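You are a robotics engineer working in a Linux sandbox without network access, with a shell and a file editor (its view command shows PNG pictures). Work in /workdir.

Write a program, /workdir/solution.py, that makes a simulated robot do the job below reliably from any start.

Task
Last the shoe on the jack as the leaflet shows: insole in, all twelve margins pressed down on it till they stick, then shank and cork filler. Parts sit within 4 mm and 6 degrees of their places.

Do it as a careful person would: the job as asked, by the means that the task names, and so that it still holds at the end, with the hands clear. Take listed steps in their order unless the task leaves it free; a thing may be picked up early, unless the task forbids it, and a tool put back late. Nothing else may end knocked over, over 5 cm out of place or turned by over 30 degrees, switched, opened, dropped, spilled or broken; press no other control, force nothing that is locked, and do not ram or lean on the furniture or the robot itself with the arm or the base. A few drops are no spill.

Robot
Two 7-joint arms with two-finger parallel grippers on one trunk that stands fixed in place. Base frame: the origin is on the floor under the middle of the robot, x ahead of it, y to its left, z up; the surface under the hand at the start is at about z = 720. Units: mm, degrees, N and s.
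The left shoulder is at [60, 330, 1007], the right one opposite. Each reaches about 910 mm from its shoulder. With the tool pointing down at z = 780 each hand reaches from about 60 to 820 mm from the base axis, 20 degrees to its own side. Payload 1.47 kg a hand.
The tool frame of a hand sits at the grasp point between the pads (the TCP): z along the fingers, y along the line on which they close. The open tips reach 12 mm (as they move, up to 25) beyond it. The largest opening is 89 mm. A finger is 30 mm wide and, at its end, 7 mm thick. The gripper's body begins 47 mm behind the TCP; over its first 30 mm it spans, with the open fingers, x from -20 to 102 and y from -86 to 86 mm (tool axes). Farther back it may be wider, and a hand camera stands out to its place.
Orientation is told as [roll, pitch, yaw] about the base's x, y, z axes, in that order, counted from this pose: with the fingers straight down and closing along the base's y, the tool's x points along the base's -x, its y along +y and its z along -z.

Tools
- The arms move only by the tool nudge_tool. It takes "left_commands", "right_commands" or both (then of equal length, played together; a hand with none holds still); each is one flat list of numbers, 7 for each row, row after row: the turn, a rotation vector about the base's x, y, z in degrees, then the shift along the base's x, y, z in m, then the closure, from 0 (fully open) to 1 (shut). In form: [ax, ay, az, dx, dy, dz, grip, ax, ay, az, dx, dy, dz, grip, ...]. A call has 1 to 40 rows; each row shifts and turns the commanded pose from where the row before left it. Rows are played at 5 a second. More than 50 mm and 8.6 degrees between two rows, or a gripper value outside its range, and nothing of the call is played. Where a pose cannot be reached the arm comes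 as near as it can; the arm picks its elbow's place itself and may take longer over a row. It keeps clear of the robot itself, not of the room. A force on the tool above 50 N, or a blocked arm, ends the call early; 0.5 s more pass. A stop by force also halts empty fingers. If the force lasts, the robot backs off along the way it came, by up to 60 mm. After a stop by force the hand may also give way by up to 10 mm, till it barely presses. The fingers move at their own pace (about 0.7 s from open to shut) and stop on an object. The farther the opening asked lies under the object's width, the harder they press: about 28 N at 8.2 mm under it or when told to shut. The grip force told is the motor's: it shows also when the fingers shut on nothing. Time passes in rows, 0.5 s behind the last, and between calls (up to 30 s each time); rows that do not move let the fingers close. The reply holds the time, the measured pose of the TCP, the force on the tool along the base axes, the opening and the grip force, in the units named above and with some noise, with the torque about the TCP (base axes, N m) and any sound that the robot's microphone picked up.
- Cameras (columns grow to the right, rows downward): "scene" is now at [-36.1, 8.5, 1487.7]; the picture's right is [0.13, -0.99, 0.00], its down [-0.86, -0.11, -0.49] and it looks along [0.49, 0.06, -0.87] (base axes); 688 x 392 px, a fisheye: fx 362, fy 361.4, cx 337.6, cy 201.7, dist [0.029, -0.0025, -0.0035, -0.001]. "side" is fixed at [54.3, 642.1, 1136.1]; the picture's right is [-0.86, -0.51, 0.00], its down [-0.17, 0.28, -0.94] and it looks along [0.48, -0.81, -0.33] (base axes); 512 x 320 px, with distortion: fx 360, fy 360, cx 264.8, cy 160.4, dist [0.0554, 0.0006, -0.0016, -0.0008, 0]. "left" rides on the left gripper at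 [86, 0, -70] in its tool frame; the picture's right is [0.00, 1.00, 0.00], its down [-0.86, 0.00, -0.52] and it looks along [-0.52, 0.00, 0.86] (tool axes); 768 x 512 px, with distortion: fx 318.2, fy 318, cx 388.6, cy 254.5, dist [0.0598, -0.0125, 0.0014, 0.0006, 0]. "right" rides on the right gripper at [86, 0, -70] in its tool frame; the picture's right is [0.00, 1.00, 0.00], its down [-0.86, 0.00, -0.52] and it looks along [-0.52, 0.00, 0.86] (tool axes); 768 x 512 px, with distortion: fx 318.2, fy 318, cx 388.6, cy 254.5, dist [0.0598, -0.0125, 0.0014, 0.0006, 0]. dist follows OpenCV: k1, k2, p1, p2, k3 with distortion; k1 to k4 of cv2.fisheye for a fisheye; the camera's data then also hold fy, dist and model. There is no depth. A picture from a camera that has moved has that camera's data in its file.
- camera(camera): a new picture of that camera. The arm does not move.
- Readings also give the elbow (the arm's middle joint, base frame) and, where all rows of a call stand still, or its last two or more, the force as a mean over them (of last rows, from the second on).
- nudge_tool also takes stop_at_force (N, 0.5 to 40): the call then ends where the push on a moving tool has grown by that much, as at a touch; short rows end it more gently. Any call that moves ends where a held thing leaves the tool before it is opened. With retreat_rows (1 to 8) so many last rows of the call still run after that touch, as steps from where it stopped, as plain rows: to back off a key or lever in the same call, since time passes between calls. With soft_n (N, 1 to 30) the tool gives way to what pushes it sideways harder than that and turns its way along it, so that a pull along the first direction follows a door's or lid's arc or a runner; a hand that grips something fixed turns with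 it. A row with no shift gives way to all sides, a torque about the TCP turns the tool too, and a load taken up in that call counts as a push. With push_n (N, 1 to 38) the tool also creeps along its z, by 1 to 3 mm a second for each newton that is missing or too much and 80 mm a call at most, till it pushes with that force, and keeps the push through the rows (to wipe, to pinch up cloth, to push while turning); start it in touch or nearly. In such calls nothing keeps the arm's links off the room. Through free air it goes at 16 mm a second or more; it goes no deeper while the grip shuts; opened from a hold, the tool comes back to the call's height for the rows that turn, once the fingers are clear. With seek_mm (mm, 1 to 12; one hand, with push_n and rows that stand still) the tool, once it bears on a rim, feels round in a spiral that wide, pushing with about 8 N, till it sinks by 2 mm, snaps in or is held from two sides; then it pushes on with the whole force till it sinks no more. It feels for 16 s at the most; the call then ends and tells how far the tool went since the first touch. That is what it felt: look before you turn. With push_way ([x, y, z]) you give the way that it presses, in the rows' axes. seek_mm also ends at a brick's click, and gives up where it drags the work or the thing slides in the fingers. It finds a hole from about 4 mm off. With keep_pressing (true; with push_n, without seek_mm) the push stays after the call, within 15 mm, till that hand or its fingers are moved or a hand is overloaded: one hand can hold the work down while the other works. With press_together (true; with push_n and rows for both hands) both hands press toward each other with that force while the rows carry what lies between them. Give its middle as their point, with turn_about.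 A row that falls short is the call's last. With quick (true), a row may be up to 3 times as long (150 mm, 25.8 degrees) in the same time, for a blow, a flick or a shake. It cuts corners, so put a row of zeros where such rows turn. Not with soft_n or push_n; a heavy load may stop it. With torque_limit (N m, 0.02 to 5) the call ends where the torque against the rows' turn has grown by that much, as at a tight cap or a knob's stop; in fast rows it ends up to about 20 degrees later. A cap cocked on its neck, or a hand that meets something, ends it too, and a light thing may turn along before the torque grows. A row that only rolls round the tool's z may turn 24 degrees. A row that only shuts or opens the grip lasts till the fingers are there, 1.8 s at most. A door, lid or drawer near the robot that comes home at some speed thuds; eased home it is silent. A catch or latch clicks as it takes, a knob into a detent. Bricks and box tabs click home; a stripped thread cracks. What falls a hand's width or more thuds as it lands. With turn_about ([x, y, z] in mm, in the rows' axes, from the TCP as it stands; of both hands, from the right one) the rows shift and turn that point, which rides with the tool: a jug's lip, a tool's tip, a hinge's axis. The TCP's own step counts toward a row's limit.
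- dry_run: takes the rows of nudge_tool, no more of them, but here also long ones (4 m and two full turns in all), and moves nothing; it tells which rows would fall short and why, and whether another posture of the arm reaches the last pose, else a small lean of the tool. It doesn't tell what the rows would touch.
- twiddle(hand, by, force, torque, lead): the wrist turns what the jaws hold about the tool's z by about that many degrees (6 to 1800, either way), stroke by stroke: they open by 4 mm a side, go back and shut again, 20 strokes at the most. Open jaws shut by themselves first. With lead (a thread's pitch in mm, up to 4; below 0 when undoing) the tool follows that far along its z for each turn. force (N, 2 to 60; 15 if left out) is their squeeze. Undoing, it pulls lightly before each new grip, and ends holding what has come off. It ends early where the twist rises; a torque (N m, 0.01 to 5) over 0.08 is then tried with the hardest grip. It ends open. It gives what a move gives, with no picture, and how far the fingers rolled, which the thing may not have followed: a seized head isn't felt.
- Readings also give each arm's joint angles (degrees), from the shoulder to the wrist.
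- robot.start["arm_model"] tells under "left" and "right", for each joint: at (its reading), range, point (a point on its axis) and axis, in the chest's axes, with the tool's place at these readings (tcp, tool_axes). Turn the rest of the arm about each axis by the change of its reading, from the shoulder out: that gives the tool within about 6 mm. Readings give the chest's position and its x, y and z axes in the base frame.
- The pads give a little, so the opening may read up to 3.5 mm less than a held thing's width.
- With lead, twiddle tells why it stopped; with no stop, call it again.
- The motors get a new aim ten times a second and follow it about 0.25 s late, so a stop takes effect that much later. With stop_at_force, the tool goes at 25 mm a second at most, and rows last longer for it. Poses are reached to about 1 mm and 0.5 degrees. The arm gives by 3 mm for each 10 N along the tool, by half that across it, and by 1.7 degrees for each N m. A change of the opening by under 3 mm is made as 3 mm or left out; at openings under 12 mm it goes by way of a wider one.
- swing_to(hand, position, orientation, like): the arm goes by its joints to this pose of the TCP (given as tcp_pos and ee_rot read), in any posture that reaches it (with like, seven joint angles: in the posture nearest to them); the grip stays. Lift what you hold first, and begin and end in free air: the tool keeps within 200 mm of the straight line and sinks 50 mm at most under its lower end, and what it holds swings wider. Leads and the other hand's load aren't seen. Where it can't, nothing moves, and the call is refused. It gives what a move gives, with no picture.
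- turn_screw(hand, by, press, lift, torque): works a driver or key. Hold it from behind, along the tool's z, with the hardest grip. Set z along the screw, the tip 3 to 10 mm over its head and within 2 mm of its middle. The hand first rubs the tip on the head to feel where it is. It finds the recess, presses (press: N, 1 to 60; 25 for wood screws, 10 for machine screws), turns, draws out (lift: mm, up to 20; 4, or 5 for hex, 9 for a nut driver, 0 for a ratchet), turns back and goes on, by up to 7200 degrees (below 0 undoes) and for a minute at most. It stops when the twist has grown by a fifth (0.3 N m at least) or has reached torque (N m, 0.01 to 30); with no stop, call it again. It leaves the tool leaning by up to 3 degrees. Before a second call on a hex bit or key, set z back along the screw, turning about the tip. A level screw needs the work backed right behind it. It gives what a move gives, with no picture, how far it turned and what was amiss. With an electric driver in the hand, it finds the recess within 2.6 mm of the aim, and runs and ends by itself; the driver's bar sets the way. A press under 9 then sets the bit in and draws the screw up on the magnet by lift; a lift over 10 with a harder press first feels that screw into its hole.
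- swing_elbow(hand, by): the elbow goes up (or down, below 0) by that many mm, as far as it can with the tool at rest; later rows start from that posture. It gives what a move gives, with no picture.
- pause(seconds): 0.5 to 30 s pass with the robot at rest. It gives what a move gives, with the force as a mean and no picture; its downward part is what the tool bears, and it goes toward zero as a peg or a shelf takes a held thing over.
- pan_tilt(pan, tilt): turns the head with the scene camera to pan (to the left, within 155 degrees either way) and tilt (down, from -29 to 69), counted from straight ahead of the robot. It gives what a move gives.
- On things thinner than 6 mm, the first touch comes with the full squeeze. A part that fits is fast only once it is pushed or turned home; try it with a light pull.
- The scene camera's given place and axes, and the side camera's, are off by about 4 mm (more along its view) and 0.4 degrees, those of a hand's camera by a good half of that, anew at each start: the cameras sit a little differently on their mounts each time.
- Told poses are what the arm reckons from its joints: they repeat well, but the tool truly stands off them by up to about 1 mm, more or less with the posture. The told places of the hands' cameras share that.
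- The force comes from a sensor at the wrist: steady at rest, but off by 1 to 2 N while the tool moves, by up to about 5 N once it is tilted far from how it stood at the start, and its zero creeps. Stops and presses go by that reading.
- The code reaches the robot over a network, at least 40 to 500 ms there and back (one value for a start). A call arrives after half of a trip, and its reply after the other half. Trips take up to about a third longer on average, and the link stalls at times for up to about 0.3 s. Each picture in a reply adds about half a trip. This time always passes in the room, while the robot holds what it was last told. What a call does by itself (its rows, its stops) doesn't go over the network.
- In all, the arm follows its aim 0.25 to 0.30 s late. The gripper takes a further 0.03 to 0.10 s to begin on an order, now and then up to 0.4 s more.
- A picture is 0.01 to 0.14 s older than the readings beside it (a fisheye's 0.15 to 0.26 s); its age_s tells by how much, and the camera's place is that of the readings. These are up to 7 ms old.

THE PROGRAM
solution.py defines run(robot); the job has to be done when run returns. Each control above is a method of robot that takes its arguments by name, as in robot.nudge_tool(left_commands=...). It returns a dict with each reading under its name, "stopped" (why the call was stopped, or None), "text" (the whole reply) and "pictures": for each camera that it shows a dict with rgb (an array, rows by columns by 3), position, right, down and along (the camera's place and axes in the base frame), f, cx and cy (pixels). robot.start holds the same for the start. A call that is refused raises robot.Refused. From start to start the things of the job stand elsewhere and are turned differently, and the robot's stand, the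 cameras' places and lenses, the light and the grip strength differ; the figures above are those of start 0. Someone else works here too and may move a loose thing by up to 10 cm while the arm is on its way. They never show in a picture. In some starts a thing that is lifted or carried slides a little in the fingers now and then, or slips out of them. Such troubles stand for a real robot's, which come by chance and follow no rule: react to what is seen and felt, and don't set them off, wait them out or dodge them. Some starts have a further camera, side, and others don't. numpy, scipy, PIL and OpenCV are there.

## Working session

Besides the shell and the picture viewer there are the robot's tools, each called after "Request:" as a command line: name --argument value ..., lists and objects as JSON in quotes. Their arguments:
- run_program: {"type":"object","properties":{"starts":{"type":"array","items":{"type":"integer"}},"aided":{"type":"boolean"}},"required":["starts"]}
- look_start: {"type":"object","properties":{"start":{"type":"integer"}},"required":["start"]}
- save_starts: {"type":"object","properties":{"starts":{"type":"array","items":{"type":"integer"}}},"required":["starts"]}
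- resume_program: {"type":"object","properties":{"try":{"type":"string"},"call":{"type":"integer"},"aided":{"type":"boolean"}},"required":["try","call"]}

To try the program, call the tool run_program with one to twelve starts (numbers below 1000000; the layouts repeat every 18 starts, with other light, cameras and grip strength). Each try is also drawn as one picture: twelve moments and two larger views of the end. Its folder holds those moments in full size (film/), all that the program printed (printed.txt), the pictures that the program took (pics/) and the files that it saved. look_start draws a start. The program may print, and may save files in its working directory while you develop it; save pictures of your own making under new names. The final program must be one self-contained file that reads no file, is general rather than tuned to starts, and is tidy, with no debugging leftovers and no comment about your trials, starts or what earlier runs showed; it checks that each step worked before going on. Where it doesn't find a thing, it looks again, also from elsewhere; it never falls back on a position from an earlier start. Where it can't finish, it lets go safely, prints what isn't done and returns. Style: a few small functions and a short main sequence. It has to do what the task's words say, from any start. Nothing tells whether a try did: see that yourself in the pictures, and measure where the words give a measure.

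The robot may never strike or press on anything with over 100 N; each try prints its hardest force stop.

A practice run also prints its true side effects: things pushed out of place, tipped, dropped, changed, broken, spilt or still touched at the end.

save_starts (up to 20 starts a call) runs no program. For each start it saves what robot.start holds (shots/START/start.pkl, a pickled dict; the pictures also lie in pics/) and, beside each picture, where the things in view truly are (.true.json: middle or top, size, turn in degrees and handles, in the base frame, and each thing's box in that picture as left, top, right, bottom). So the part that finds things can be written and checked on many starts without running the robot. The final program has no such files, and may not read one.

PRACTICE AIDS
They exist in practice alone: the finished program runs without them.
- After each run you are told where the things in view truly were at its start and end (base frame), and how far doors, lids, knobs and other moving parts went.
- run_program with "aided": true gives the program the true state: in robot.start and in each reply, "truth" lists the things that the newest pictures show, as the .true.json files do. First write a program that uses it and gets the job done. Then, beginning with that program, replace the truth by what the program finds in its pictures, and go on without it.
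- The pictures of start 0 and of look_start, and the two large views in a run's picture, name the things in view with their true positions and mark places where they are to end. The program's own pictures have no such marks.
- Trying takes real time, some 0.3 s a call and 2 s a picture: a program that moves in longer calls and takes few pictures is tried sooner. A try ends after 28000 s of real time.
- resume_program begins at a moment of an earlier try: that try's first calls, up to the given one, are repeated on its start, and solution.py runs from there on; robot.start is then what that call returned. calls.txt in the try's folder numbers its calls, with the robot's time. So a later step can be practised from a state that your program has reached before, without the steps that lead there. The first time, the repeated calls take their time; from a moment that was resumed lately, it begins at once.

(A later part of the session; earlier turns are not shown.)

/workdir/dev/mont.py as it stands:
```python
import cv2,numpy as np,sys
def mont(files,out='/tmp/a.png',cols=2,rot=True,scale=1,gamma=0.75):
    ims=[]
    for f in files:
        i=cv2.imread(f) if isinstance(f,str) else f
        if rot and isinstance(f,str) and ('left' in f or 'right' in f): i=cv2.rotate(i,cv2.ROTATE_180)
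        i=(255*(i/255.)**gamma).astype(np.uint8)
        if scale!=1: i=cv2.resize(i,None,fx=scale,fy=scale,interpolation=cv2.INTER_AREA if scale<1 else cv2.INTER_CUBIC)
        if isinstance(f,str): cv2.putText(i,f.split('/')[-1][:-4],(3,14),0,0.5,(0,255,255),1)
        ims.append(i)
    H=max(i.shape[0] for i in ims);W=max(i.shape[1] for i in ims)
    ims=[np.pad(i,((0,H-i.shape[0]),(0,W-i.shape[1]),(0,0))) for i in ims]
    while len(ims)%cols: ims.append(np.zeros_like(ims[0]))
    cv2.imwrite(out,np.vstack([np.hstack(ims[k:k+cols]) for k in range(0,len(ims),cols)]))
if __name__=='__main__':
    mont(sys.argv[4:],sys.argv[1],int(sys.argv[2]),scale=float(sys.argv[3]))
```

Request:
run_program --starts '[60012,60013,60014,60015,60016,60017,60018,60019,60020]' --aided false

```text
start 60012: the program ran to its end; ended at 417 s after 230 calls; force stops 0; side effects: none; picture: runs/048_start60012/film.png
truly, at the start (base frame, mm): riveted insole board middle [416.0, 131.0, 754.0], turned -17.0 degrees; wooden shank middle [392.0, -185.0, 752.0], turned 19.0 degrees; cork filler middle [531.0, -137.0, 752.0], turned 19.0 degrees; jack shoe inner waist margin middle [443.0, 8.0, 848.0], turned to 102.0 degrees (shut 0.0, open 102.0); jack shoe inner ball margin middle [512.0, 22.0, 849.0], turned to 102.0 degrees (shut 0.0, open 102.0); jack shoe inner quarter margin middle [379.0, 9.0, 847.0], turned to 102.0 degrees (shut 0.0, open 102.0); jack shoe inner heel corner margin middle [334.0, 6.0, 847.0], turned to 102.0 degrees (shut 0.0, open 102.0); jack shoe inner toe margin middle [575.0, 14.0, 847.0], turned to 102.0 degrees (shut 0.0, open 102.0); jack shoe outer waist margin middle [443.0, -65.0, 847.0], turned to 102.0 degrees (shut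 0.0, open 102.0); jack shoe heel back margin middle [316.0, -25.0, 847.0], turned to 102.0 degrees (shut 0.0, open 102.0); jack shoe outer quarter margin middle [378.0, -61.0, 846.0], turned to 102.0 degrees (shut 0.0, open 102.0); jack shoe outer heel corner margin middle [334.0, -55.0, 847.0], turned to 102.0 degrees (shut 0.0, open 102.0); jack shoe outer ball margin middle [514.0, -74.0, 848.0], turned to 102.0 degrees (shut 0.0, open 102.0); insole rest middle [416.0, 131.0, 735.0], turned -17.0 degrees; jack shoe toe tip margin middle [608.0, -22.0, 846.0], turned to 102.0 degrees (shut 0.0, open 102.0); jack shoe outer toe margin middle [575.0, -58.0, 847.0], turned to 102.0 degrees (shut 0.0, open 102.0)
truly, at the end (base frame, mm): riveted insole board middle [463.0, -25.0, 838.0], turned 0.0 degrees; wooden shank middle [426.0, -27.0, 839.0], turned -1.0 degrees; cork filler middle [536.0, -26.0, 839.0], turned 0.0 degrees; jack shoe outer quarter margin middle [379.0, -48.0, 839.0], turned to 0.5 degrees (shut 0.0, open 102.0); jack shoe outer heel corner margin middle [341.0, -43.0, 839.0], turned to 0.5 degrees (shut 0.0, open 102.0); jack shoe outer waist margin middle [444.0, -52.0, 839.0], turned to 0.5 degrees (shut 0.0, open 102.0); jack shoe heel back margin middle [330.0, -25.0, 839.0], turned to 0.5 degrees (shut 0.0, open 102.0); filler rest middle [470.0, -165.0, 735.0], turned 17.0 degrees; insole rest middle [416.0, 131.0, 735.0], turned -17.0 degrees; jack shoe inner heel corner margin middle [341.0, -7.0, 839.0], turned to 0.5 degrees (shut 0.0, open 102.0); jack shoe outer ball margin middle [514.0, -59.0, 839.0], turned to 0.5 degrees (shut 0.0, open 102.0); jack shoe inner quarter margin middle [378.0, -4.0, 839.0], turned to 0.5 degrees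 (shut 0.0, open 102.0); jack shoe inner waist margin middle [444.0, -7.0, 839.0], turned to 0.5 degrees (shut 0.0, open 102.0); lasted black shoe middle [565.0, 590.0, 786.0], turned -90.0 degrees; jack shoe outer toe margin middle [570.0, -47.0, 839.0], turned to 0.5 degrees (shut 0.0, open 102.0); jack shoe inner ball margin middle [515.0, 7.0, 839.0], turned to 0.5 degrees (shut 0.0, open 102.0)
truly, parts that move: jack shoe inner waist margin turns from 0 (shut) to 102 (open) degrees: 102 at the start, -0 to 112.8 on the way, 0.5 at the end; jack shoe inner ball margin turns from 0 (shut) to 102 (open) degrees: 102 at the start, -0 to 102 on the way, 0.5 at the end; jack shoe inner quarter margin turns from 0 (shut) to 102 (open) degrees: 102 at the start, -0 to 102 on the way, 0.5 at the end; jack shoe inner heel corner margin turns from 0 (shut) to 102 (open) degrees: 102 at the start, -0 to 102 on the way, 0.5 at the end; jack shoe inner toe margin turns from 0 (shut) to 102 (open) degrees: 102 at the start, -0 to 102 on the way, 0.5 at the end; jack shoe outer waist margin turns from 0 (shut) to 102 (open) degrees: 102 at the start, -0 to 117.6 on the way, 0.5 at the end; jack shoe heel back margin turns from 0 (shut) to 102 (open) degrees: 102 at the start, -0 to 102 on the way, 0.5 at the end; jack shoe outer quarter margin turns from 0 (shut) to 102 (open) degrees: 102 at the start, -0 to 102 on the way, 0.5 at the end

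start 60013: the program ran to its end; ended at 327 s after 217 calls; force stops 0; side effects: none; picture: runs/048_start60013/film.png
truly, at the start (base frame, mm): riveted insole board middle [428.0, 123.0, 754.0], turned 16.0 degrees; wooden shank middle [321.0, -200.0, 752.0], turned 16.0 degrees; cork filler middle [463.0, -161.0, 752.0], turned 16.0 degrees; jack shoe inner waist margin middle [393.0, 8.0, 848.0], turned to 102.0 degrees (shut 0.0, open 102.0); jack shoe outer ball margin middle [464.0, -74.0, 848.0], turned to 102.0 degrees (shut 0.0, open 102.0); jack shoe inner quarter margin middle [329.0, 9.0, 847.0], turned to 102.0 degrees (shut 0.0, open 102.0); jack shoe inner ball margin middle [462.0, 22.0, 849.0], turned to 102.0 degrees (shut 0.0, open 102.0); jack shoe outer waist margin middle [393.0, -65.0, 847.0], turned to 102.0 degrees (shut 0.0, open 102.0); jack shoe inner heel corner margin middle [284.0, 6.0, 847.0], turned to 102.0 degrees (shut 0.0, open 102.0); jack shoe outer quarter margin middle [328.0, -61.0, 846.0], turned to 102.0 degrees (shut 0.0, open 102.0); jack shoe outer toe margin middle [525.0, -58.0, 847.0], turned to 102.0 degrees (shut 0.0, open 102.0); filler rest middle [398.0, -178.0, 735.0], turned 16.0 degrees; jack shoe heel back margin middle [266.0, -25.0, 847.0], turned to 102.0 degrees (shut 0.0, open 102.0); jack shoe inner toe margin middle [525.0, 14.0, 847.0], turned to 102.0 degrees (shut 0.0, open 102.0); jack shoe outer heel corner margin middle [284.0, -55.0, 847.0], turned to 102.0 degrees (shut 0.0, open 102.0); jack shoe toe tip margin middle [558.0, -22.0, 846.0], turned to 102.0 degrees (shut 0.0, open 102.0)
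truly, at the end (base frame, mm): riveted insole board middle [413.0, -25.0, 838.0], turned -1.0 degrees; wooden shank middle [376.0, -26.0, 839.0], turned -1.0 degrees; cork filler middle [484.0, -25.0, 839.0], turned 0.0 degrees; jack shoe outer quarter margin middle [329.0, -48.0, 839.0], turned to 0.6 degrees (shut 0.0, open 102.0); filler rest middle [398.0, -178.0, 735.0], turned 16.0 degrees; jack shoe outer waist margin middle [394.0, -52.0, 839.0], turned to 0.5 degrees (shut 0.0, open 102.0); jack shoe outer heel corner margin middle [291.0, -43.0, 839.0], turned to 0.5 degrees (shut 0.0, open 102.0); jack shoe outer ball margin middle [464.0, -59.0, 839.0], turned to 0.5 degrees (shut 0.0, open 102.0); jack shoe heel back margin middle [280.0, -25.0, 839.0], turned to 0.5 degrees (shut 0.0, open 102.0); lasted black shoe middle [515.0, 590.0, 786.0], turned -90.0 degrees; jack shoe inner heel corner margin middle [291.0, -7.0, 839.0], turned to 0.6 degrees (shut 0.0, open 102.0); insole rest middle [428.0, 122.0, 735.0], turned 16.0 degrees; jack shoe inner quarter margin middle [328.0, -4.0, 839.0], turned to 0.6 degrees (shut 0.0, open 102.0); jack shoe inner waist margin middle [394.0, -7.0, 839.0], turned to 0.5 degrees (shut 0.0, open 102.0); jack shoe outer toe margin middle [520.0, -47.0, 839.0], turned to 0.5 degrees (shut 0.0, open 102.0); jack shoe inner ball margin middle [465.0, 7.0, 839.0], turned to 0.5 degrees (shut 0.0, open 102.0)
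truly, parts that move: jack shoe inner waist margin turns from 0 (shut) to 102 (open) degrees: 102 at the start, -0 to 113.3 on the way, 0.5 at the end; jack shoe outer ball margin turns from 0 (shut) to 102 (open) degrees: 102 at the start, -0 to 102 on the way, 0.5 at the end; jack shoe inner quarter margin turns from 0 (shut) to 102 (open) degrees: 102 at the start, -0 to 102 on the way, 0.6 at the end; jack shoe inner ball margin turns from 0 (shut) to 102 (open) degrees: 102 at the start, -0 to 102 on the way, 0.5 at the end; jack shoe outer waist margin turns from 0 (shut) to 102 (open) degrees: 102 at the start, -0 to 116.5 on the way, 0.5 at the end; jack shoe inner heel corner margin turns from 0 (shut) to 102 (open) degrees: 102 at the start, -0 to 102 on the way, 0.6 at the end; jack shoe outer quarter margin turns from 0 (shut) to 102 (open) degrees: 102 at the start, -0 to 102 on the way, 0.6 at the end; jack shoe outer toe margin turns from 0 (shut) to 102 (open) degrees: 102 at the start, -0 to 102.1 on the way, 0.5 at the end

start 60014: the program ran to its end; ended at 374 s after 231 calls; force stops 0; side effects: none; picture: runs/048_start60014/film.png
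truly, at the start (base frame, mm): riveted insole board middle [376.0, 118.0, 754.0], turned 16.0 degrees; wooden shank middle [309.0, -188.0, 752.0], turned 0.0 degrees; cork filler middle [456.0, -189.0, 752.0], turned 0.0 degrees; jack shoe inner waist margin middle [393.0, -42.0, 848.0], turned to 102.0 degrees (shut 0.0, open 102.0); jack shoe inner ball margin middle [462.0, -28.0, 849.0], turned to 102.0 degrees (shut 0.0, open 102.0); jack shoe inner quarter margin middle [329.0, -41.0, 847.0], turned to 102.0 degrees (shut 0.0, open 102.0); jack shoe inner heel corner margin middle [284.0, -44.0, 847.0], turned to 102.0 degrees (shut 0.0, open 102.0); jack shoe inner toe margin middle [525.0, -36.0, 847.0], turned to 102.0 degrees (shut 0.0, open 102.0); jack shoe outer waist margin middle [393.0, -115.0, 847.0], turned to 102.0 degrees (shut 0.0, open 102.0); jack shoe heel back margin middle [266.0, -75.0, 847.0], turned to 102.0 degrees (shut 0.0, open 102.0); jack shoe outer quarter margin middle [329.0, -111.0, 846.0], turned to 102.0 degrees (shut 0.0, open 102.0); jack shoe outer heel corner margin middle [284.0, -105.0, 847.0], turned to 102.0 degrees (shut 0.0, open 102.0); jack shoe outer ball margin middle [464.0, -124.0, 848.0], turned to 102.0 degrees (shut 0.0, open 102.0); jack shoe toe tip margin middle [558.0, -72.0, 846.0], turned to 102.0 degrees (shut 0.0, open 102.0); jack shoe outer toe margin middle [525.0, -108.0, 847.0], turned to 102.0 degrees (shut 0.0, open 102.0); insole rest middle [375.0, 119.0, 735.0], turned 16.0 degrees
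truly, at the end (base frame, mm): riveted insole board middle [412.0, -74.0, 838.0], turned 0.0 degrees; wooden shank middle [375.0, -77.0, 839.0], turned 0.0 degrees; cork filler middle [485.0, -76.0, 839.0], turned -1.0 degrees; jack shoe outer quarter margin middle [329.0, -98.0, 839.0], turned to 0.6 degrees (shut 0.0, open 102.0); jack shoe outer waist margin middle [394.0, -102.0, 839.0], turned to 0.5 degrees (shut 0.0, open 102.0); jack shoe outer heel corner margin middle [291.0, -93.0, 839.0], turned to 0.6 degrees (shut 0.0, open 102.0); jack shoe outer ball margin middle [464.0, -109.0, 839.0], turned to 0.5 degrees (shut 0.0, open 102.0); jack shoe heel back margin middle [280.0, -75.0, 839.0], turned to 0.5 degrees (shut 0.0, open 102.0); filler rest middle [391.0, -200.0, 735.0], turned 2.0 degrees; jack shoe inner heel corner margin middle [291.0, -57.0, 839.0], turned to 0.5 degrees (shut 0.0, open 102.0); jack shoe inner quarter margin middle [328.0, -54.0, 839.0], turned to 0.5 degrees (shut 0.0, open 102.0); jack shoe inner waist margin middle [394.0, -57.0, 839.0], turned to 0.5 degrees (shut 0.0, open 102.0); lasted black shoe middle [515.0, 540.0, 786.0], turned -90.0 degrees; jack shoe outer toe margin middle [520.0, -97.0, 839.0], turned to 0.5 degrees (shut 0.0, open 102.0); jack shoe inner ball margin middle [465.0, -43.0, 839.0], turned to 0.5 degrees (shut 0.0, open 102.0); insole rest middle [376.0, 118.0, 735.0], turned 16.0 degrees
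truly, parts that move: jack shoe inner waist margin turns from 0 (shut) to 102 (open) degrees: 102 at the start, -0 to 120.4 on the way, 0.5 at the end; jack shoe inner ball margin turns from 0 (shut) to 102 (open) degrees: 102 at the start, -0 to 102 on the way, 0.5 at the end; jack shoe inner quarter margin turns from 0 (shut) to 102 (open) degrees: 102 at the start, -0 to 102.1 on the way, 0.5 at the end; jack shoe inner heel corner margin turns from 0 (shut) to 102 (open) degrees: 102 at the start, -0 to 102 on the way, 0.5 at the end; jack shoe inner toe margin turns from 0 (shut) to 102 (open) degrees: 102 at the start, -0 to 102 on the way, 0.5 at the end; jack shoe outer waist margin turns from 0 (shut) to 102 (open) degrees: 102 at the start, -0 to 112.1 on the way, 0.5 at the end; jack shoe heel back margin turns from 0 (shut) to 102 (open) degrees: 102 at the start, -0 to 102 on the way, 0.5 at the end; jack shoe outer quarter margin turns from 0 (shut) to 102 (open) degrees: 102 at the start, -0 to 102 on the way, 0.6 at the end

start 60015: the program ran to its end; ended at 384 s after 216 calls; force stops 0; side effects: none; picture: runs/048_start60015/film.png
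truly, at the start (base frame, mm): riveted insole board middle [388.0, 123.0, 754.0], turned -12.0 degrees; wooden shank middle [390.0, -208.0, 752.0], turned -20.0 degrees; cork filler middle [527.0, -260.0, 752.0], turned -20.0 degrees; jack shoe inner waist margin middle [393.0, -42.0, 848.0], turned to 102.0 degrees (shut 0.0, open 102.0); jack shoe inner ball margin middle [462.0, -28.0, 849.0], turned to 102.0 degrees (shut 0.0, open 102.0); jack shoe inner quarter margin middle [329.0, -41.0, 847.0], turned to 102.0 degrees (shut 0.0, open 102.0); jack shoe outer waist margin middle [393.0, -115.0, 847.0], turned to 102.0 degrees (shut 0.0, open 102.0); jack shoe outer quarter margin middle [329.0, -111.0, 846.0], turned to 102.0 degrees (shut 0.0, open 102.0); jack shoe inner heel corner margin middle [284.0, -44.0, 847.0], turned to 102.0 degrees (shut 0.0, open 102.0); jack shoe outer ball margin middle [464.0, -124.0, 848.0], turned to 102.0 degrees (shut 0.0, open 102.0); jack shoe outer heel corner margin middle [284.0, -105.0, 847.0], turned to 102.0 degrees (shut 0.0, open 102.0); jack shoe inner toe margin middle [525.0, -36.0, 847.0], turned to 102.0 degrees (shut 0.0, open 102.0); jack shoe heel back margin middle [266.0, -75.0, 847.0], turned to 102.0 degrees (shut 0.0, open 102.0); jack shoe outer toe margin middle [525.0, -108.0, 847.0], turned to 102.0 degrees (shut 0.0, open 102.0); jack shoe toe tip margin middle [558.0, -72.0, 846.0], turned to 102.0 degrees (shut 0.0, open 102.0); insole rest middle [388.0, 124.0, 735.0], turned -12.0 degrees
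truly, at the end (base frame, mm): riveted insole board middle [413.0, -75.0, 838.0], turned -1.0 degrees; wooden shank middle [375.0, -77.0, 839.0], turned -1.0 degrees; cork filler middle [485.0, -76.0, 839.0], turned 0.0 degrees; jack shoe outer quarter margin middle [329.0, -98.0, 839.0], turned to 0.5 degrees (shut 0.0, open 102.0); jack shoe outer waist margin middle [394.0, -102.0, 839.0], turned to 0.5 degrees (shut 0.0, open 102.0); jack shoe outer heel corner margin middle [291.0, -93.0, 839.0], turned to 0.6 degrees (shut 0.0, open 102.0); jack shoe outer ball margin middle [464.0, -109.0, 839.0], turned to 0.5 degrees (shut 0.0, open 102.0); jack shoe heel back margin middle [280.0, -75.0, 839.0], turned to 0.5 degrees (shut 0.0, open 102.0); jack shoe inner heel corner margin middle [291.0, -57.0, 839.0], turned to 0.5 degrees (shut 0.0, open 102.0); jack shoe inner quarter margin middle [328.0, -54.0, 839.0], turned to 0.5 degrees (shut 0.0, open 102.0); filler rest middle [465.0, -236.0, 735.0], turned -20.0 degrees; jack shoe inner waist margin middle [394.0, -57.0, 839.0], turned to 0.5 degrees (shut 0.0, open 102.0); lasted black shoe middle [515.0, 540.0, 786.0], turned -90.0 degrees; jack shoe outer toe margin middle [520.0, -97.0, 839.0], turned to 0.5 degrees (shut 0.0, open 102.0); jack shoe inner ball margin middle [465.0, -43.0, 839.0], turned to 0.5 degrees (shut 0.0, open 102.0); insole rest middle [388.0, 124.0, 735.0], turned -12.0 degrees
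truly, parts that move: jack shoe inner waist margin turns from 0 (shut) to 102 (open) degrees: 102 at the start, -0 to 113.2 on the way, 0.5 at the end; jack shoe inner ball margin turns from 0 (shut) to 102 (open) degrees: 102 at the start, -0 to 102 on the way, 0.5 at the end; jack shoe inner quarter margin turns from 0 (shut) to 102 (open) degrees: 102 at the start, -0 to 102 on the way, 0.5 at the end; jack shoe outer waist margin turns from 0 (shut) to 102 (open) degrees: 102 at the start, -0 to 116.9 on the way, 0.5 at the end; jack shoe outer quarter margin turns from 0 (shut) to 102 (open) degrees: 102 at the start, -0 to 102 on the way, 0.5 at the end; jack shoe inner heel corner margin turns from 0 (shut) to 102 (open) degrees: 102 at the start, -0 to 102 on the way, 0.5 at the end; jack shoe outer ball margin turns from 0 (shut) to 102 (open) degrees: 102 at the start, -0 to 102 on the way, 0.5 at the end; jack shoe outer heel corner margin turns from 0 (shut) to 102 (open) degrees: 102 at the start, -0 to 102 on the way, 0.6 at the end

start 60016: the program ran to its end; ended at 388 s after 253 calls; force stops 0; side effects: none; picture: runs/048_start60016/film.png
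truly, at the start (base frame, mm): riveted insole board middle [496.0, 140.0, 754.0], turned 27.0 degrees; wooden shank middle [529.0, -75.0, 752.0], turned -21.0 degrees; cork filler middle [666.0, -129.0, 752.0], turned -21.0 degrees; jack shoe inner heel corner margin middle [434.0, 56.0, 847.0], turned to 102.0 degrees (shut 0.0, open 102.0); jack shoe inner quarter margin middle [479.0, 60.0, 847.0], turned to 102.0 degrees (shut 0.0, open 102.0); jack shoe heel back margin middle [416.0, 25.0, 847.0], turned to 102.0 degrees (shut 0.0, open 102.0); jack shoe inner waist margin middle [543.0, 58.0, 848.0], turned to 102.0 degrees (shut 0.0, open 102.0); jack shoe outer heel corner margin middle [434.0, -5.0, 847.0], turned to 102.0 degrees (shut 0.0, open 102.0); jack shoe outer quarter margin middle [478.0, -11.0, 846.0], turned to 102.0 degrees (shut 0.0, open 102.0); jack shoe inner ball margin middle [612.0, 72.0, 849.0], turned to 102.0 degrees (shut 0.0, open 102.0); insole rest middle [496.0, 141.0, 735.0], turned 27.0 degrees; jack shoe outer waist margin middle [543.0, -15.0, 847.0], turned to 102.0 degrees (shut 0.0, open 102.0); jack shoe outer ball margin middle [614.0, -24.0, 848.0], turned to 102.0 degrees (shut 0.0, open 102.0); jack shoe inner toe margin middle [675.0, 64.0, 847.0], turned to 102.0 degrees (shut 0.0, open 102.0); jack shoe outer toe margin middle [675.0, -8.0, 847.0], turned to 102.0 degrees (shut 0.0, open 102.0); filler rest middle [603.0, -104.0, 735.0], turned -21.0 degrees
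truly, at the end (base frame, mm): riveted insole board middle [563.0, 24.0, 838.0], turned 0.0 degrees; wooden shank middle [527.0, 22.0, 839.0], turned 0.0 degrees; cork filler middle [636.0, 24.0, 839.0], turned -1.0 degrees; jack shoe inner heel corner margin middle [441.0, 43.0, 839.0], turned to 0.6 degrees (shut 0.0, open 102.0); jack shoe inner quarter margin middle [478.0, 46.0, 839.0], turned to 0.5 degrees (shut 0.0, open 102.0); jack shoe heel back margin middle [430.0, 25.0, 839.0], turned to 0.6 degrees (shut 0.0, open 102.0); jack shoe outer heel corner margin middle [441.0, 7.0, 839.0], turned to 0.5 degrees (shut 0.0, open 102.0); insole rest middle [496.0, 141.0, 735.0], turned 27.0 degrees; jack shoe inner waist margin middle [544.0, 43.0, 839.0], turned to 0.5 degrees (shut 0.0, open 102.0); jack shoe outer quarter margin middle [479.0, 2.0, 839.0], turned to 0.5 degrees (shut 0.0, open 102.0)
truly, parts that move: jack shoe inner heel corner margin turns from 0 (shut) to 102 (open) degrees: 102 at the start, -0 to 102 on the way, 0.6 at the end; jack shoe inner quarter margin turns from 0 (shut) to 102 (open) degrees: 102 at the start, -0 to 102 on the way, 0.5 at the end; jack shoe heel back margin turns from 0 (shut) to 102 (open) degrees: 102 at the start, -0 to 102 on the way, 0.6 at the end; jack shoe inner waist margin turns from 0 (shut) to 102 (open) degrees: 102 at the start, -0 to 109.2 on the way, 0.5 at the end; jack shoe outer heel corner margin turns from 0 (shut) to 102 (open) degrees: 102 at the start, -0 to 102 on the way, 0.5 at the end; jack shoe outer quarter margin turns from 0 (shut) to 102 (open) degrees: 102 at the start, -0 to 102 on the way, 0.5 at the end; jack shoe inner ball margin turns from 0 (shut) to 102 (open) degrees: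 102 at the start, -0 to 102 on the way, 0.5 at the end; jack shoe outer waist margin turns from 0 (shut) to 102 (open) degrees: 102 at the start, -0 to 109 on the way, 0.5 at the end

start 60017: the program ran to its end; ended at 412 s after 232 calls; force stops 0; side effects: none; picture: runs/048_start60017/film.png
truly, at the start (base frame, mm): riveted insole board middle [466.0, 224.0, 754.0], turned -22.0 degrees; wooden shank middle [323.0, 6.0, 752.0], turned -28.0 degrees; cork filler middle [452.0, -63.0, 752.0], turned -28.0 degrees; jack shoe inner quarter margin middle [379.0, 109.0, 847.0], turned to 102.0 degrees (shut 0.0, open 102.0); jack shoe inner waist margin middle [443.0, 108.0, 848.0], turned to 102.0 degrees (shut 0.0, open 102.0); jack shoe inner heel corner margin middle [334.0, 106.0, 847.0], turned to 102.0 degrees (shut 0.0, open 102.0); jack shoe inner ball margin middle [512.0, 122.0, 849.0], turned to 102.0 degrees (shut 0.0, open 102.0); jack shoe heel back margin middle [316.0, 75.0, 847.0], turned to 102.0 degrees (shut 0.0, open 102.0); jack shoe outer waist margin middle [443.0, 35.0, 847.0], turned to 102.0 degrees (shut 0.0, open 102.0); jack shoe outer ball margin middle [514.0, 26.0, 848.0], turned to 102.0 degrees (shut 0.0, open 102.0); jack shoe outer quarter margin middle [378.0, 39.0, 846.0], turned to 102.0 degrees (shut 0.0, open 102.0); jack shoe outer heel corner margin middle [334.0, 45.0, 847.0], turned to 102.0 degrees (shut 0.0, open 102.0); jack shoe inner toe margin middle [575.0, 114.0, 847.0], turned to 102.0 degrees (shut 0.0, open 102.0); jack shoe outer toe margin middle [575.0, 42.0, 847.0], turned to 102.0 degrees (shut 0.0, open 102.0); insole rest middle [466.0, 225.0, 735.0], turned -22.0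 degrees; jack shoe toe tip margin middle [608.0, 78.0, 846.0], turned to 102.0 degrees (shut 0.0, open 102.0)
truly, at the end (base frame, mm): riveted insole board middle [462.0, 75.0, 838.0], turned -1.0 degrees; wooden shank middle [426.0, 73.0, 839.0], turned -1.0 degrees; cork filler middle [535.0, 76.0, 839.0], turned 0.0 degrees; jack shoe inner heel corner margin middle [341.0, 93.0, 839.0], turned to 0.5 degrees (shut 0.0, open 102.0); jack shoe inner quarter margin middle [378.0, 96.0, 839.0], turned to 0.5 degrees (shut 0.0, open 102.0); jack shoe heel back margin middle [330.0, 75.0, 839.0], turned to 0.5 degrees (shut 0.0, open 102.0); jack shoe inner waist margin middle [444.0, 93.0, 839.0], turned to 0.5 degrees (shut 0.0, open 102.0); jack shoe outer heel corner margin middle [341.0, 57.0, 839.0], turned to 0.5 degrees (shut 0.0, open 102.0); jack shoe outer quarter margin middle [379.0, 52.0, 839.0], turned to 0.5 degrees (shut 0.0, open 102.0); jack shoe inner ball margin middle [515.0, 107.0, 839.0], turned to 0.5 degrees (shut 0.0, open 102.0); insole rest middle [466.0, 225.0, 735.0], turned -22.0 degrees; jack shoe outer waist margin middle [444.0, 48.0, 839.0], turned to 0.5 degrees (shut 0.0, open 102.0); jack shoe inner toe margin middle [570.0, 102.0, 839.0], turned to 0.5 degrees (shut 0.0, open 102.0); jack shoe outer ball margin middle [514.0, 41.0, 839.0], turned to 0.5 degrees (shut 0.0, open 102.0); jack shoe toe tip margin middle [596.0, 78.0, 839.0], turned to 0.6 degrees (shut 0.0, open 102.0); jack shoe outer toe margin middle [570.0, 53.0, 839.0], turned to 0.5 degrees (shut 0.0, open 102.0)
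truly, parts that move: jack shoe inner quarter margin turns from 0 (shut) to 102 (open) degrees: 102 at the start, -0 to 102.1 on the way, 0.5 at the end; jack shoe inner waist margin turns from 0 (shut) to 102 (open) degrees: 102 at the start, -0 to 116.6 on the way, 0.5 at the end; jack shoe inner heel corner margin turns from 0 (shut) to 102 (open) degrees: 102 at the start, -0 to 102 on the way, 0.5 at the end; jack shoe inner ball margin turns from 0 (shut) to 102 (open) degrees: 102 at the start, -0 to 102 on the way, 0.5 at the end; jack shoe heel back margin turns from 0 (shut) to 102 (open) degrees: 102 at the start, -0 to 102 on the way, 0.5 at the end; jack shoe outer waist margin turns from 0 (shut) to 102 (open) degrees: 102 at the start, -0 to 115.1 on the way, 0.5 at the end; jack shoe outer ball margin turns from 0 (shut) to 102 (open) degrees: 102 at the start, -0 to 102 on the way, 0.5 at the end; jack shoe outer quarter margin turns from 0 (shut) to 102 (open) degrees: 102 at the start, -0 to 102 on the way, 0.5 at the end

start 60018: the program ran to its end; ended at 359 s after 232 calls; force stops 0; side effects: none; picture: runs/048_start60018/film.png
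truly, at the start (base frame, mm): riveted insole board middle [417.0, 139.0, 754.0], turned -27.0 degrees; wooden shank middle [350.0, -152.0, 752.0], turned 4.0 degrees; cork filler middle [496.0, -141.0, 752.0], turned 4.0 degrees; jack shoe inner ball margin middle [462.0, 22.0, 849.0], turned to 102.0 degrees (shut 0.0, open 102.0); jack shoe inner waist margin middle [393.0, 7.0, 848.0], turned to 102.0 degrees (shut 0.0, open 102.0); jack shoe inner toe margin middle [525.0, 14.0, 847.0], turned to 102.0 degrees (shut 0.0, open 102.0); jack shoe inner quarter margin middle [329.0, 9.0, 847.0], turned to 102.0 degrees (shut 0.0, open 102.0); jack shoe toe tip margin middle [558.0, -22.0, 846.0], turned to 102.0 degrees (shut 0.0, open 102.0); jack shoe outer ball margin middle [464.0, -74.0, 848.0], turned to 102.0 degrees (shut 0.0, open 102.0); jack shoe outer waist margin middle [393.0, -65.0, 847.0], turned to 102.0 degrees (shut 0.0, open 102.0); jack shoe outer toe margin middle [525.0, -59.0, 847.0], turned to 102.0 degrees (shut 0.0, open 102.0); jack shoe inner heel corner margin middle [284.0, 6.0, 847.0], turned to 102.0 degrees (shut 0.0, open 102.0); jack shoe outer quarter margin middle [328.0, -61.0, 846.0], turned to 102.0 degrees (shut 0.0, open 102.0); jack shoe outer heel corner margin middle [284.0, -55.0, 847.0], turned to 102.0 degrees (shut 0.0, open 102.0); jack shoe heel back margin middle [266.0, -25.0, 847.0], turned to 102.0 degrees (shut 0.0, open 102.0); insole rest middle [418.0, 139.0, 735.0], turned -27.0 degrees
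truly, at the end (base frame, mm): riveted insole board middle [412.0, -25.0, 838.0], turned -1.0 degrees; wooden shank middle [376.0, -27.0, 839.0], turned -1.0 degrees; cork filler middle [485.0, -26.0, 839.0], turned 0.0 degrees; jack shoe outer quarter margin middle [329.0, -49.0, 839.0], turned to 0.5 degrees (shut 0.0, open 102.0); jack shoe outer waist margin middle [394.0, -52.0, 839.0], turned to 0.5 degrees (shut 0.0, open 102.0); jack shoe outer heel corner margin middle [291.0, -43.0, 839.0], turned to 0.5 degrees (shut 0.0, open 102.0); jack shoe outer ball margin middle [464.0, -60.0, 839.0], turned to 0.5 degrees (shut 0.0, open 102.0); filler rest middle [430.0, -152.0, 735.0], turned 3.0 degrees; jack shoe heel back margin middle [280.0, -25.0, 839.0], turned to 0.5 degrees (shut 0.0, open 102.0); insole rest middle [418.0, 139.0, 735.0], turned -27.0 degrees; lasted black shoe middle [515.0, 590.0, 786.0], turned -90.0 degrees; jack shoe inner heel corner margin middle [291.0, -7.0, 839.0], turned to 0.5 degrees (shut 0.0, open 102.0); jack shoe inner quarter margin middle [328.0, -4.0, 839.0], turned to 0.5 degrees (shut 0.0, open 102.0); jack shoe inner waist margin middle [394.0, -7.0, 839.0], turned to 0.5 degrees (shut 0.0, open 102.0); jack shoe outer toe margin middle [520.0, -47.0, 839.0], turned to 0.5 degrees (shut 0.0, open 102.0); jack shoe inner ball margin middle [465.0, 7.0, 839.0], turned to 0.5 degrees (shut 0.0, open 102.0)
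truly, parts that move: jack shoe inner ball margin turns from 0 (shut) to 102 (open) degrees: 102 at the start, -0 to 102 on the way, 0.5 at the end; jack shoe inner waist margin turns from 0 (shut) to 102 (open) degrees: 102 at the start, -0 to 118.2 on the way, 0.5 at the end; jack shoe inner toe margin turns from 0 (shut) to 102 (open) degrees: 102 at the start, -0 to 102 on the way, 0.5 at the end; jack shoe inner quarter margin turns from 0 (shut) to 102 (open) degrees: 102 at the start, -0 to 102 on the way, 0.5 at the end; jack shoe toe tip margin turns from 0 (shut) to 102 (open) degrees: 102 at the start, -0 to 102 on the way, 0.5 at the end; jack shoe outer ball margin turns from 0 (shut) to 102 (open) degrees: 102 at the start, -0 to 102 on the way, 0.5 at the end; jack shoe outer waist margin turns from 0 (shut) to 102 (open) degrees: 102 at the start, -0 to 115.1 on the way, 0.5 at the end; jack shoe outer toe margin turns from 0 (shut) to 102 (open) degrees: 102 at the start, -0 to 102 on the way, 0.5 at the end

start 60019: the program ran to its end; ended at 425 s after 271 calls; force stops 0; side effects: none; picture: runs/048_start60019/film.png
truly, at the start (base frame, mm): riveted insole board middle [731.0, 107.0, 754.0], turned -30.0 degrees; wooden shank middle [475.0, -101.0, 752.0], turned -16.0 degrees; cork filler middle [616.0, -143.0, 752.0], turned -16.0 degrees; jack shoe heel back margin middle [524.0, 77.0, 847.0], turned to 102.0 degrees (shut 0.0, open 102.0); jack shoe inner heel corner margin middle [558.0, 86.0, 847.0], turned to 102.0 degrees (shut 0.0, open 102.0); jack shoe outer heel corner margin middle [515.0, 43.0, 847.0], turned to 102.0 degrees (shut 0.0, open 102.0); jack shoe inner quarter margin middle [593.0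, 57.0, 847.0], turned to 102.0 degrees (shut 0.0, open 102.0); jack shoe outer quarter margin middle [543.0, 7.0, 846.0], turned to 102.0 degrees (shut 0.0, open 102.0); jack shoe inner waist margin middle [637.0, 10.0, 848.0], turned to 102.0 degrees (shut 0.0, open 102.0); jack shoe outer waist margin middle [585.0, -41.0, 847.0], turned to 102.0 degrees (shut 0.0, open 102.0); jack shoe outer ball margin middle [629.0, -98.0, 848.0], turned to 102.0 degrees (shut 0.0, open 102.0); jack shoe outer toe margin middle [684.0, -130.0, 847.0], turned to 102.0 degrees (shut 0.0, open 102.0); jack shoe inner ball margin middle [696.0, -29.0, 849.0], turned to 102.0 degrees (shut 0.0, open 102.0); filler rest middle [552.0, -124.0, 735.0], turned -16.0 degrees; jack shoe toe tip margin middle [732.0, -128.0, 846.0], turned to 102.0 degrees (shut 0.0, open 102.0)
truly, at the end (base frame, mm): riveted insole board middle [627.0, -27.0, 838.0], turned -45.0 degrees; wooden shank middle [599.0, -2.0, 839.0], turned -45.0 degrees; cork filler middle [678.0, -76.0, 840.0], turned -46.0 degrees; jack shoe heel back margin middle [534.0, 67.0, 839.0], turned to 0.5 degrees (shut 0.0, open 102.0); jack shoe inner heel corner margin middle [554.0, 72.0, 839.0], turned to 0.5 degrees (shut 0.0, open 102.0); jack shoe outer heel corner margin middle [528.0, 46.0, 839.0], turned to 0.5 degrees (shut 0.0, open 102.0); filler rest middle [538.0, -140.0, 735.0], turned -17.0 degrees
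truly, parts that move: jack shoe heel back margin turns from 0 (shut) to 102 (open) degrees: 102 at the start, -0 to 102 on the way, 0.5 at the end; jack shoe inner heel corner margin turns from 0 (shut) to 102 (open) degrees: 102 at the start, -0 to 105.4 on the way, 0.5 at the end; jack shoe outer heel corner margin turns from 0 (shut) to 102 (open) degrees: 102 at the start, -0 to 102 on the way, 0.5 at the end; jack shoe inner quarter margin turns from 0 (shut) to 102 (open) degrees: 102 at the start, -0 to 102 on the way, 0.5 at the end; jack shoe outer quarter margin turns from 0 (shut) to 102 (open) degrees: 102 at the start, -0 to 102 on the way, 0.5 at the end; jack shoe inner waist margin turns from 0 (shut) to 102 (open) degrees: 102 at the start, -0 to 102 on the way, 0.5 at the end; jack shoe outer waist margin turns from 0 (shut) to 102 (open) degrees: 102 at the start, -0 to 102 on the way, 0.5 at the end; jack shoe outer ball margin turns from 0 (shut) to 102 (open) degrees: 102 at the start, -0 to 102 on the way, 0.5 at the end

start 60020: the program ran to its end; ended at 337 s after 217 calls; force stops 0; side effects: none; picture: runs/048_start60020/film.png
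truly, at the start (base frame, mm): riveted insole board middle [458.0, 168.0, 754.0], turned -10.0 degrees; wooden shank middle [414.0, -150.0, 752.0], turned -25.0 degrees; cork filler middle [547.0, -213.0, 752.0], turned -25.0 degrees; jack shoe inner quarter margin middle [429.0, 9.0, 847.0], turned to 102.0 degrees (shut 0.0, open 102.0); jack shoe inner waist margin middle [493.0, 8.0, 848.0], turned to 102.0 degrees (shut 0.0, open 102.0); jack shoe inner heel corner margin middle [384.0, 6.0, 847.0], turned to 102.0 degrees (shut 0.0, open 102.0); jack shoe inner ball margin middle [562.0, 22.0, 849.0], turned to 102.0 degrees (shut 0.0, open 102.0); jack shoe heel back margin middle [366.0, -25.0, 847.0], turned to 102.0 degrees (shut 0.0, open 102.0); jack shoe outer quarter margin middle [428.0, -61.0, 846.0], turned to 102.0 degrees (shut 0.0, open 102.0); jack shoe outer heel corner margin middle [384.0, -55.0, 847.0], turned to 102.0 degrees (shut 0.0, open 102.0); jack shoe outer waist margin middle [493.0, -65.0, 847.0], turned to 102.0 degrees (shut 0.0, open 102.0); jack shoe inner toe margin middle [625.0, 14.0, 847.0], turned to 102.0 degrees (shut 0.0, open 102.0); jack shoe outer ball margin middle [564.0, -74.0, 848.0], turned to 102.0 degrees (shut 0.0, open 102.0); jack shoe outer toe margin middle [625.0, -58.0, 847.0], turned to 102.0 degrees (shut 0.0, open 102.0); insole rest middle [458.0, 169.0, 735.0], turned -10.0 degrees; jack shoe toe tip margin middle [658.0, -22.0, 846.0], turned to 102.0 degrees (shut 0.0, open 102.0)
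truly, at the end (base frame, mm): riveted insole board middle [514.0, -24.0, 838.0], turned 0.0 degrees; wooden shank middle [477.0, -27.0, 839.0], turned 0.0 degrees; cork filler middle [585.0, -26.0, 839.0], turned 0.0 degrees; jack shoe outer heel corner margin middle [391.0, -43.0, 839.0], turned to 0.5 degrees (shut 0.0, open 102.0); jack shoe outer quarter margin middle [429.0, -48.0, 839.0], turned to 0.5 degrees (shut 0.0, open 102.0); jack shoe heel back margin middle [380.0, -25.0, 839.0], turned to 0.5 degrees (shut 0.0, open 102.0); insole rest middle [458.0, 169.0, 735.0], turned -10.0 degrees; filler rest middle [486.0, -184.0, 735.0], turned -25.0 degrees; jack shoe outer waist margin middle [494.0, -52.0, 839.0], turned to 0.5 degrees (shut 0.0, open 102.0); jack shoe inner heel corner margin middle [391.0, -7.0, 839.0], turned to 0.5 degrees (shut 0.0, open 102.0); jack shoe inner quarter margin middle [428.0, -4.0, 839.0], turned to 0.6 degrees (shut 0.0, open 102.0); jack shoe outer ball margin middle [564.0, -59.0, 839.0], turned to 0.5 degrees (shut 0.0, open 102.0); jack shoe inner waist margin middle [494.0, -7.0, 839.0], turned to 0.5 degrees (shut 0.0, open 102.0)
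truly, parts that move: jack shoe inner quarter margin turns from 0 (shut) to 102 (open) degrees: 102 at the start, -0 to 102 on the way, 0.6 at the end; jack shoe inner waist margin turns from 0 (shut) to 102 (open) degrees: 102 at the start, -0 to 114.9 on the way, 0.5 at the end; jack shoe inner heel corner margin turns from 0 (shut) to 102 (open) degrees: 102 at the start, -0 to 102 on the way, 0.5 at the end; jack shoe inner ball margin turns from 0 (shut) to 102 (open) degrees: 102 at the start, -0 to 102 on the way, 0.5 at the end; jack shoe heel back margin turns from 0 (shut) to 102 (open) degrees: 102 at the start, -0 to 102 on the way, 0.5 at the end; jack shoe outer quarter margin turns from 0 (shut) to 102 (open) degrees: 102 at the start, -0 to 102 on the way, 0.5 at the end; jack shoe outer heel corner margin turns from 0 (shut) to 102 (open) degrees: 102 at the start, -0 to 102 on the way, 0.5 at the end; jack shoe outer waist margin turns from 0 (shut) to 102 (open) degrees: 102 at the start, -0 to 113.8 on the way, 0.5 at the end
```

```bash
cd /workdir && cat dev/end.py; python3 dev/end.py 048; for d in runs/048_*; do echo $d $(cat $d/printed.txt | wc -c); done; ls runs/048_start60019 runs/048_start60019/pics | head -80
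```

```text
import glob,sys,cv2
sys.path.insert(0,'dev')
from mont import mont
ims=[]
for d in sorted(glob.glob(f'runs/{sys.argv[1]}_*')):
    P=sorted(f for f in glob.glob(d+'/pics/*.png') if 'left' in f[-10:] or 'right' in f[-10:])
    im=cv2.rotate(cv2.imread(P[-1]),cv2.ROTATE_180)[130:512,200:568].copy();cv2.putText(im,d[5:],(3,14),0,.5,(0,255,255));ims.append(im)
mont(ims,cols=3 if len(ims)<=6 else 4,scale=1)
runs/048_start60012 0
runs/048_start60013 0
runs/048_start60014 0
runs/048_start60015 0
runs/048_start60016 0
runs/048_start60017 0
runs/048_start60018 0
runs/048_start60019 0
runs/048_start60020 0
runs/048_start60019:
calls.txt
film
film.png
pics
printed.txt
solution.py

runs/048_start60019/pics:
000_left.json
000_left.png
000_right.json
000_right.png
000_scene.json
000_scene.png
000_side.json
000_side.png
006_scene.json
006_scene.png
009_right.json
009_right.png
013_right.json
013_right.png
017_right.json
017_right.png
026_left.json
026_left.png
030_left.json
030_left.png
033_left.json
033_left.png
037_scene.json
037_scene.png
042_left.json
042_left.png
050_left.json
050_left.png
057_left.json
057_left.png
063_left.json
063_left.png
066_left.json
066_left.png
070_left.json
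070_left.png
073_left.json
073_left.png
080_left.json
080_left.png
111_right.json
111_right.png
144_right.json
144_right.png
183_right.json
183_right.png
186_right.json
186_right.png
189_scene.json
189_scene.png
192_right.json
192_right.png
195_right.json
195_right.png
200_right.json
200_right.png
206_right.json
206_right.png
208_right.json
208_right.png
212_right.json
212_right.png
214_right.json
214_right.png
226_right.json
226_right.png
229_scene.json
229_scene.png
232_right.json
232_right.png
235_right.json
```

View /tmp/a.png

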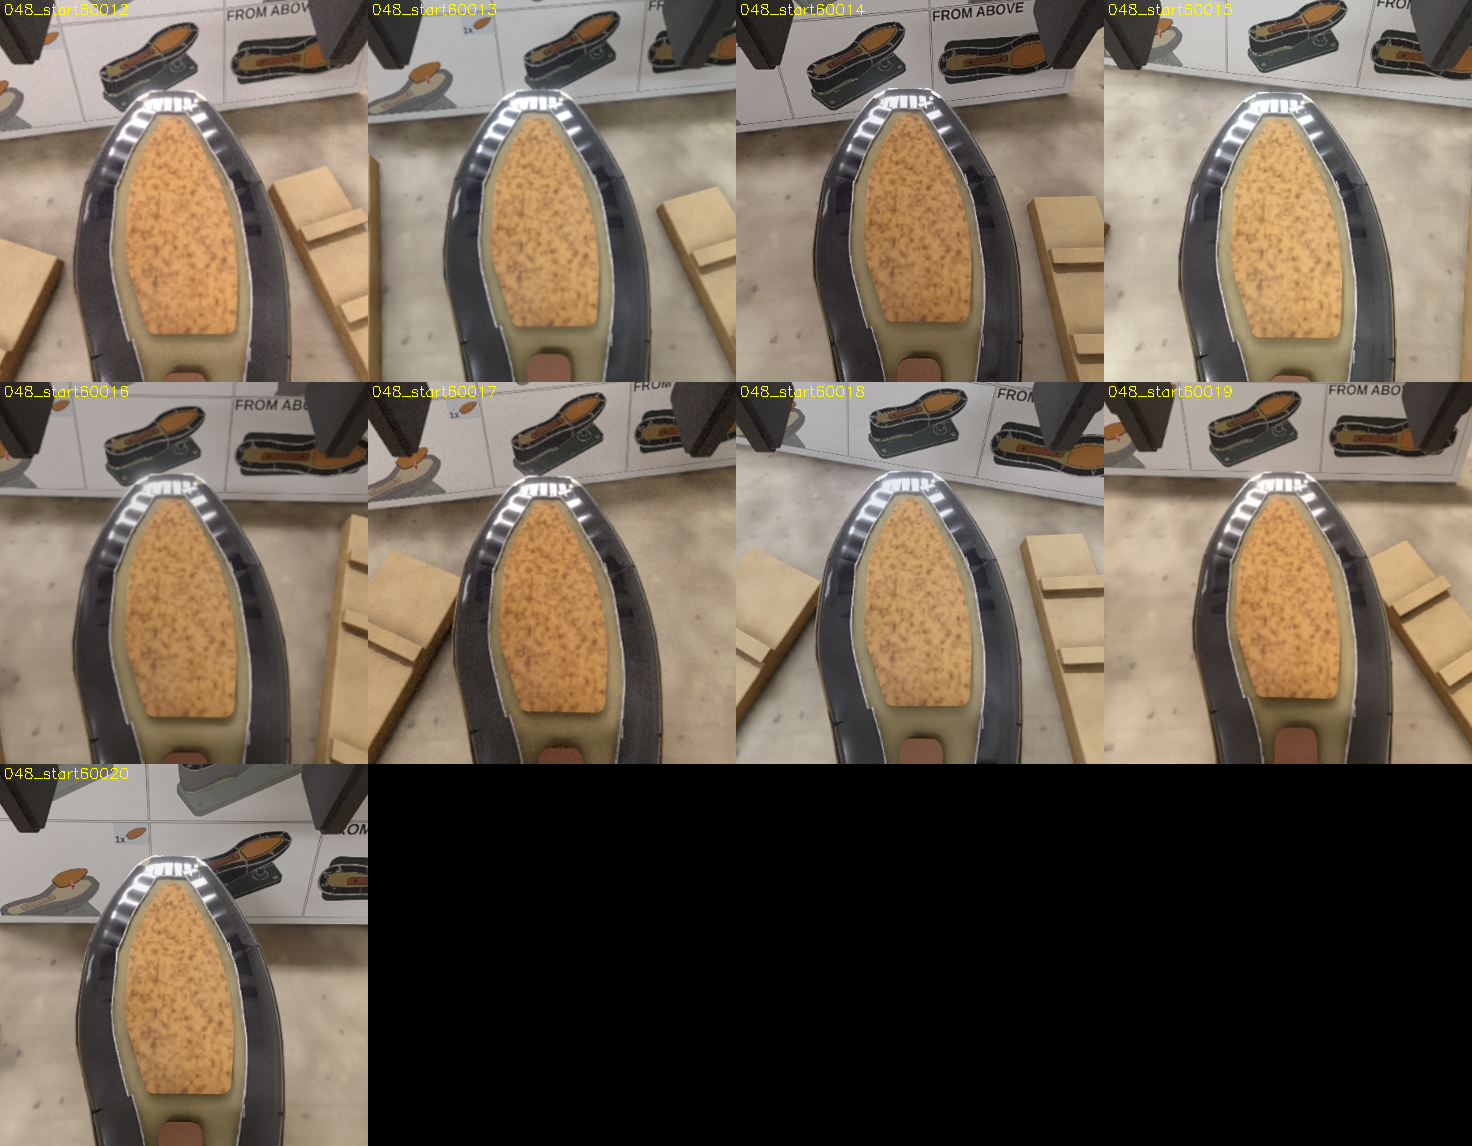

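```bash
cd /workdir && ls runs/048_start60019/pics | tail -22 | grep png; tail -45 runs/048_start60019/calls.txt | cut -c1-200; python3 - <<'EOF'
import cv2,glob,numpy as np
P=sorted(glob.glob('runs/048_start60019/pics/*right.png'))[-3:]
ims=[cv2.resize(cv2.rotate(cv2.imread(p),cv2.ROTATE_180)[170:512,260:510],None,fx=2,fy=2,interpolation=cv2.INTER_CUBIC) for p in P]
cv2.imwrite('/tmp/b.png',np.hstack(ims)); print(P)
EOF
```

```text
247_right.png
250_right.png
255_right.png
260_right.png
262_right.png
266_right.png
268_right.png
280_right.png
289_right.png
299_right.png
309_right.png
227 350.9 s nudge_tool
228 352.8 s nudge_tool
229 352.9 s camera
230 355.6 s nudge_tool
231 355.7 s camera
232 358.4 s nudge_tool
233 359.7 s nudge_tool
234 361.4 s nudge_tool
235 363.1 s nudge_tool
236 366.0 s nudge_tool
237 369.1 s nudge_tool
238 371.8 s nudge_tool
239 373.0 s nudge_tool
240 373.1 s dry_run
241 374.5 s nudge_tool
242 374.6 s camera
243 376.2 s nudge_tool
244 379.1 s nudge_tool
245 382.2 s nudge_tool
246 384.9 s nudge_tool
247 386.5 s nudge_tool
248 387.7 s nudge_tool
249 387.8 s dry_run
250 389.2 s nudge_tool
251 389.4 s camera
252 391.0 s nudge_tool
253 393.8 s nudge_tool
254 396.9 s nudge_tool
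255 399.5 s nudge_tool
256 401.4 s nudge_tool
257 402.6 s nudge_tool
258 402.7 s dry_run
259 404.1 s nudge_tool
260 404.2 s camera
261 405.7 s nudge_tool
262 408.7 s nudge_tool
263 411.9 s nudge_tool
264 414.6 s nudge_tool
265 416.6 s nudge_tool
266 417.9 s nudge_tool
267 418.0 s dry_run
268 420.0 s nudge_tool
269 420.1 s camera
270 423.8 s nudge_tool
271 424.7 s swing_to
['runs/048_start60019/pics/289_right.png', 'runs/048_start60019/pics/299_right.png', 'runs/048_start60019/pics/309_right.png']
```

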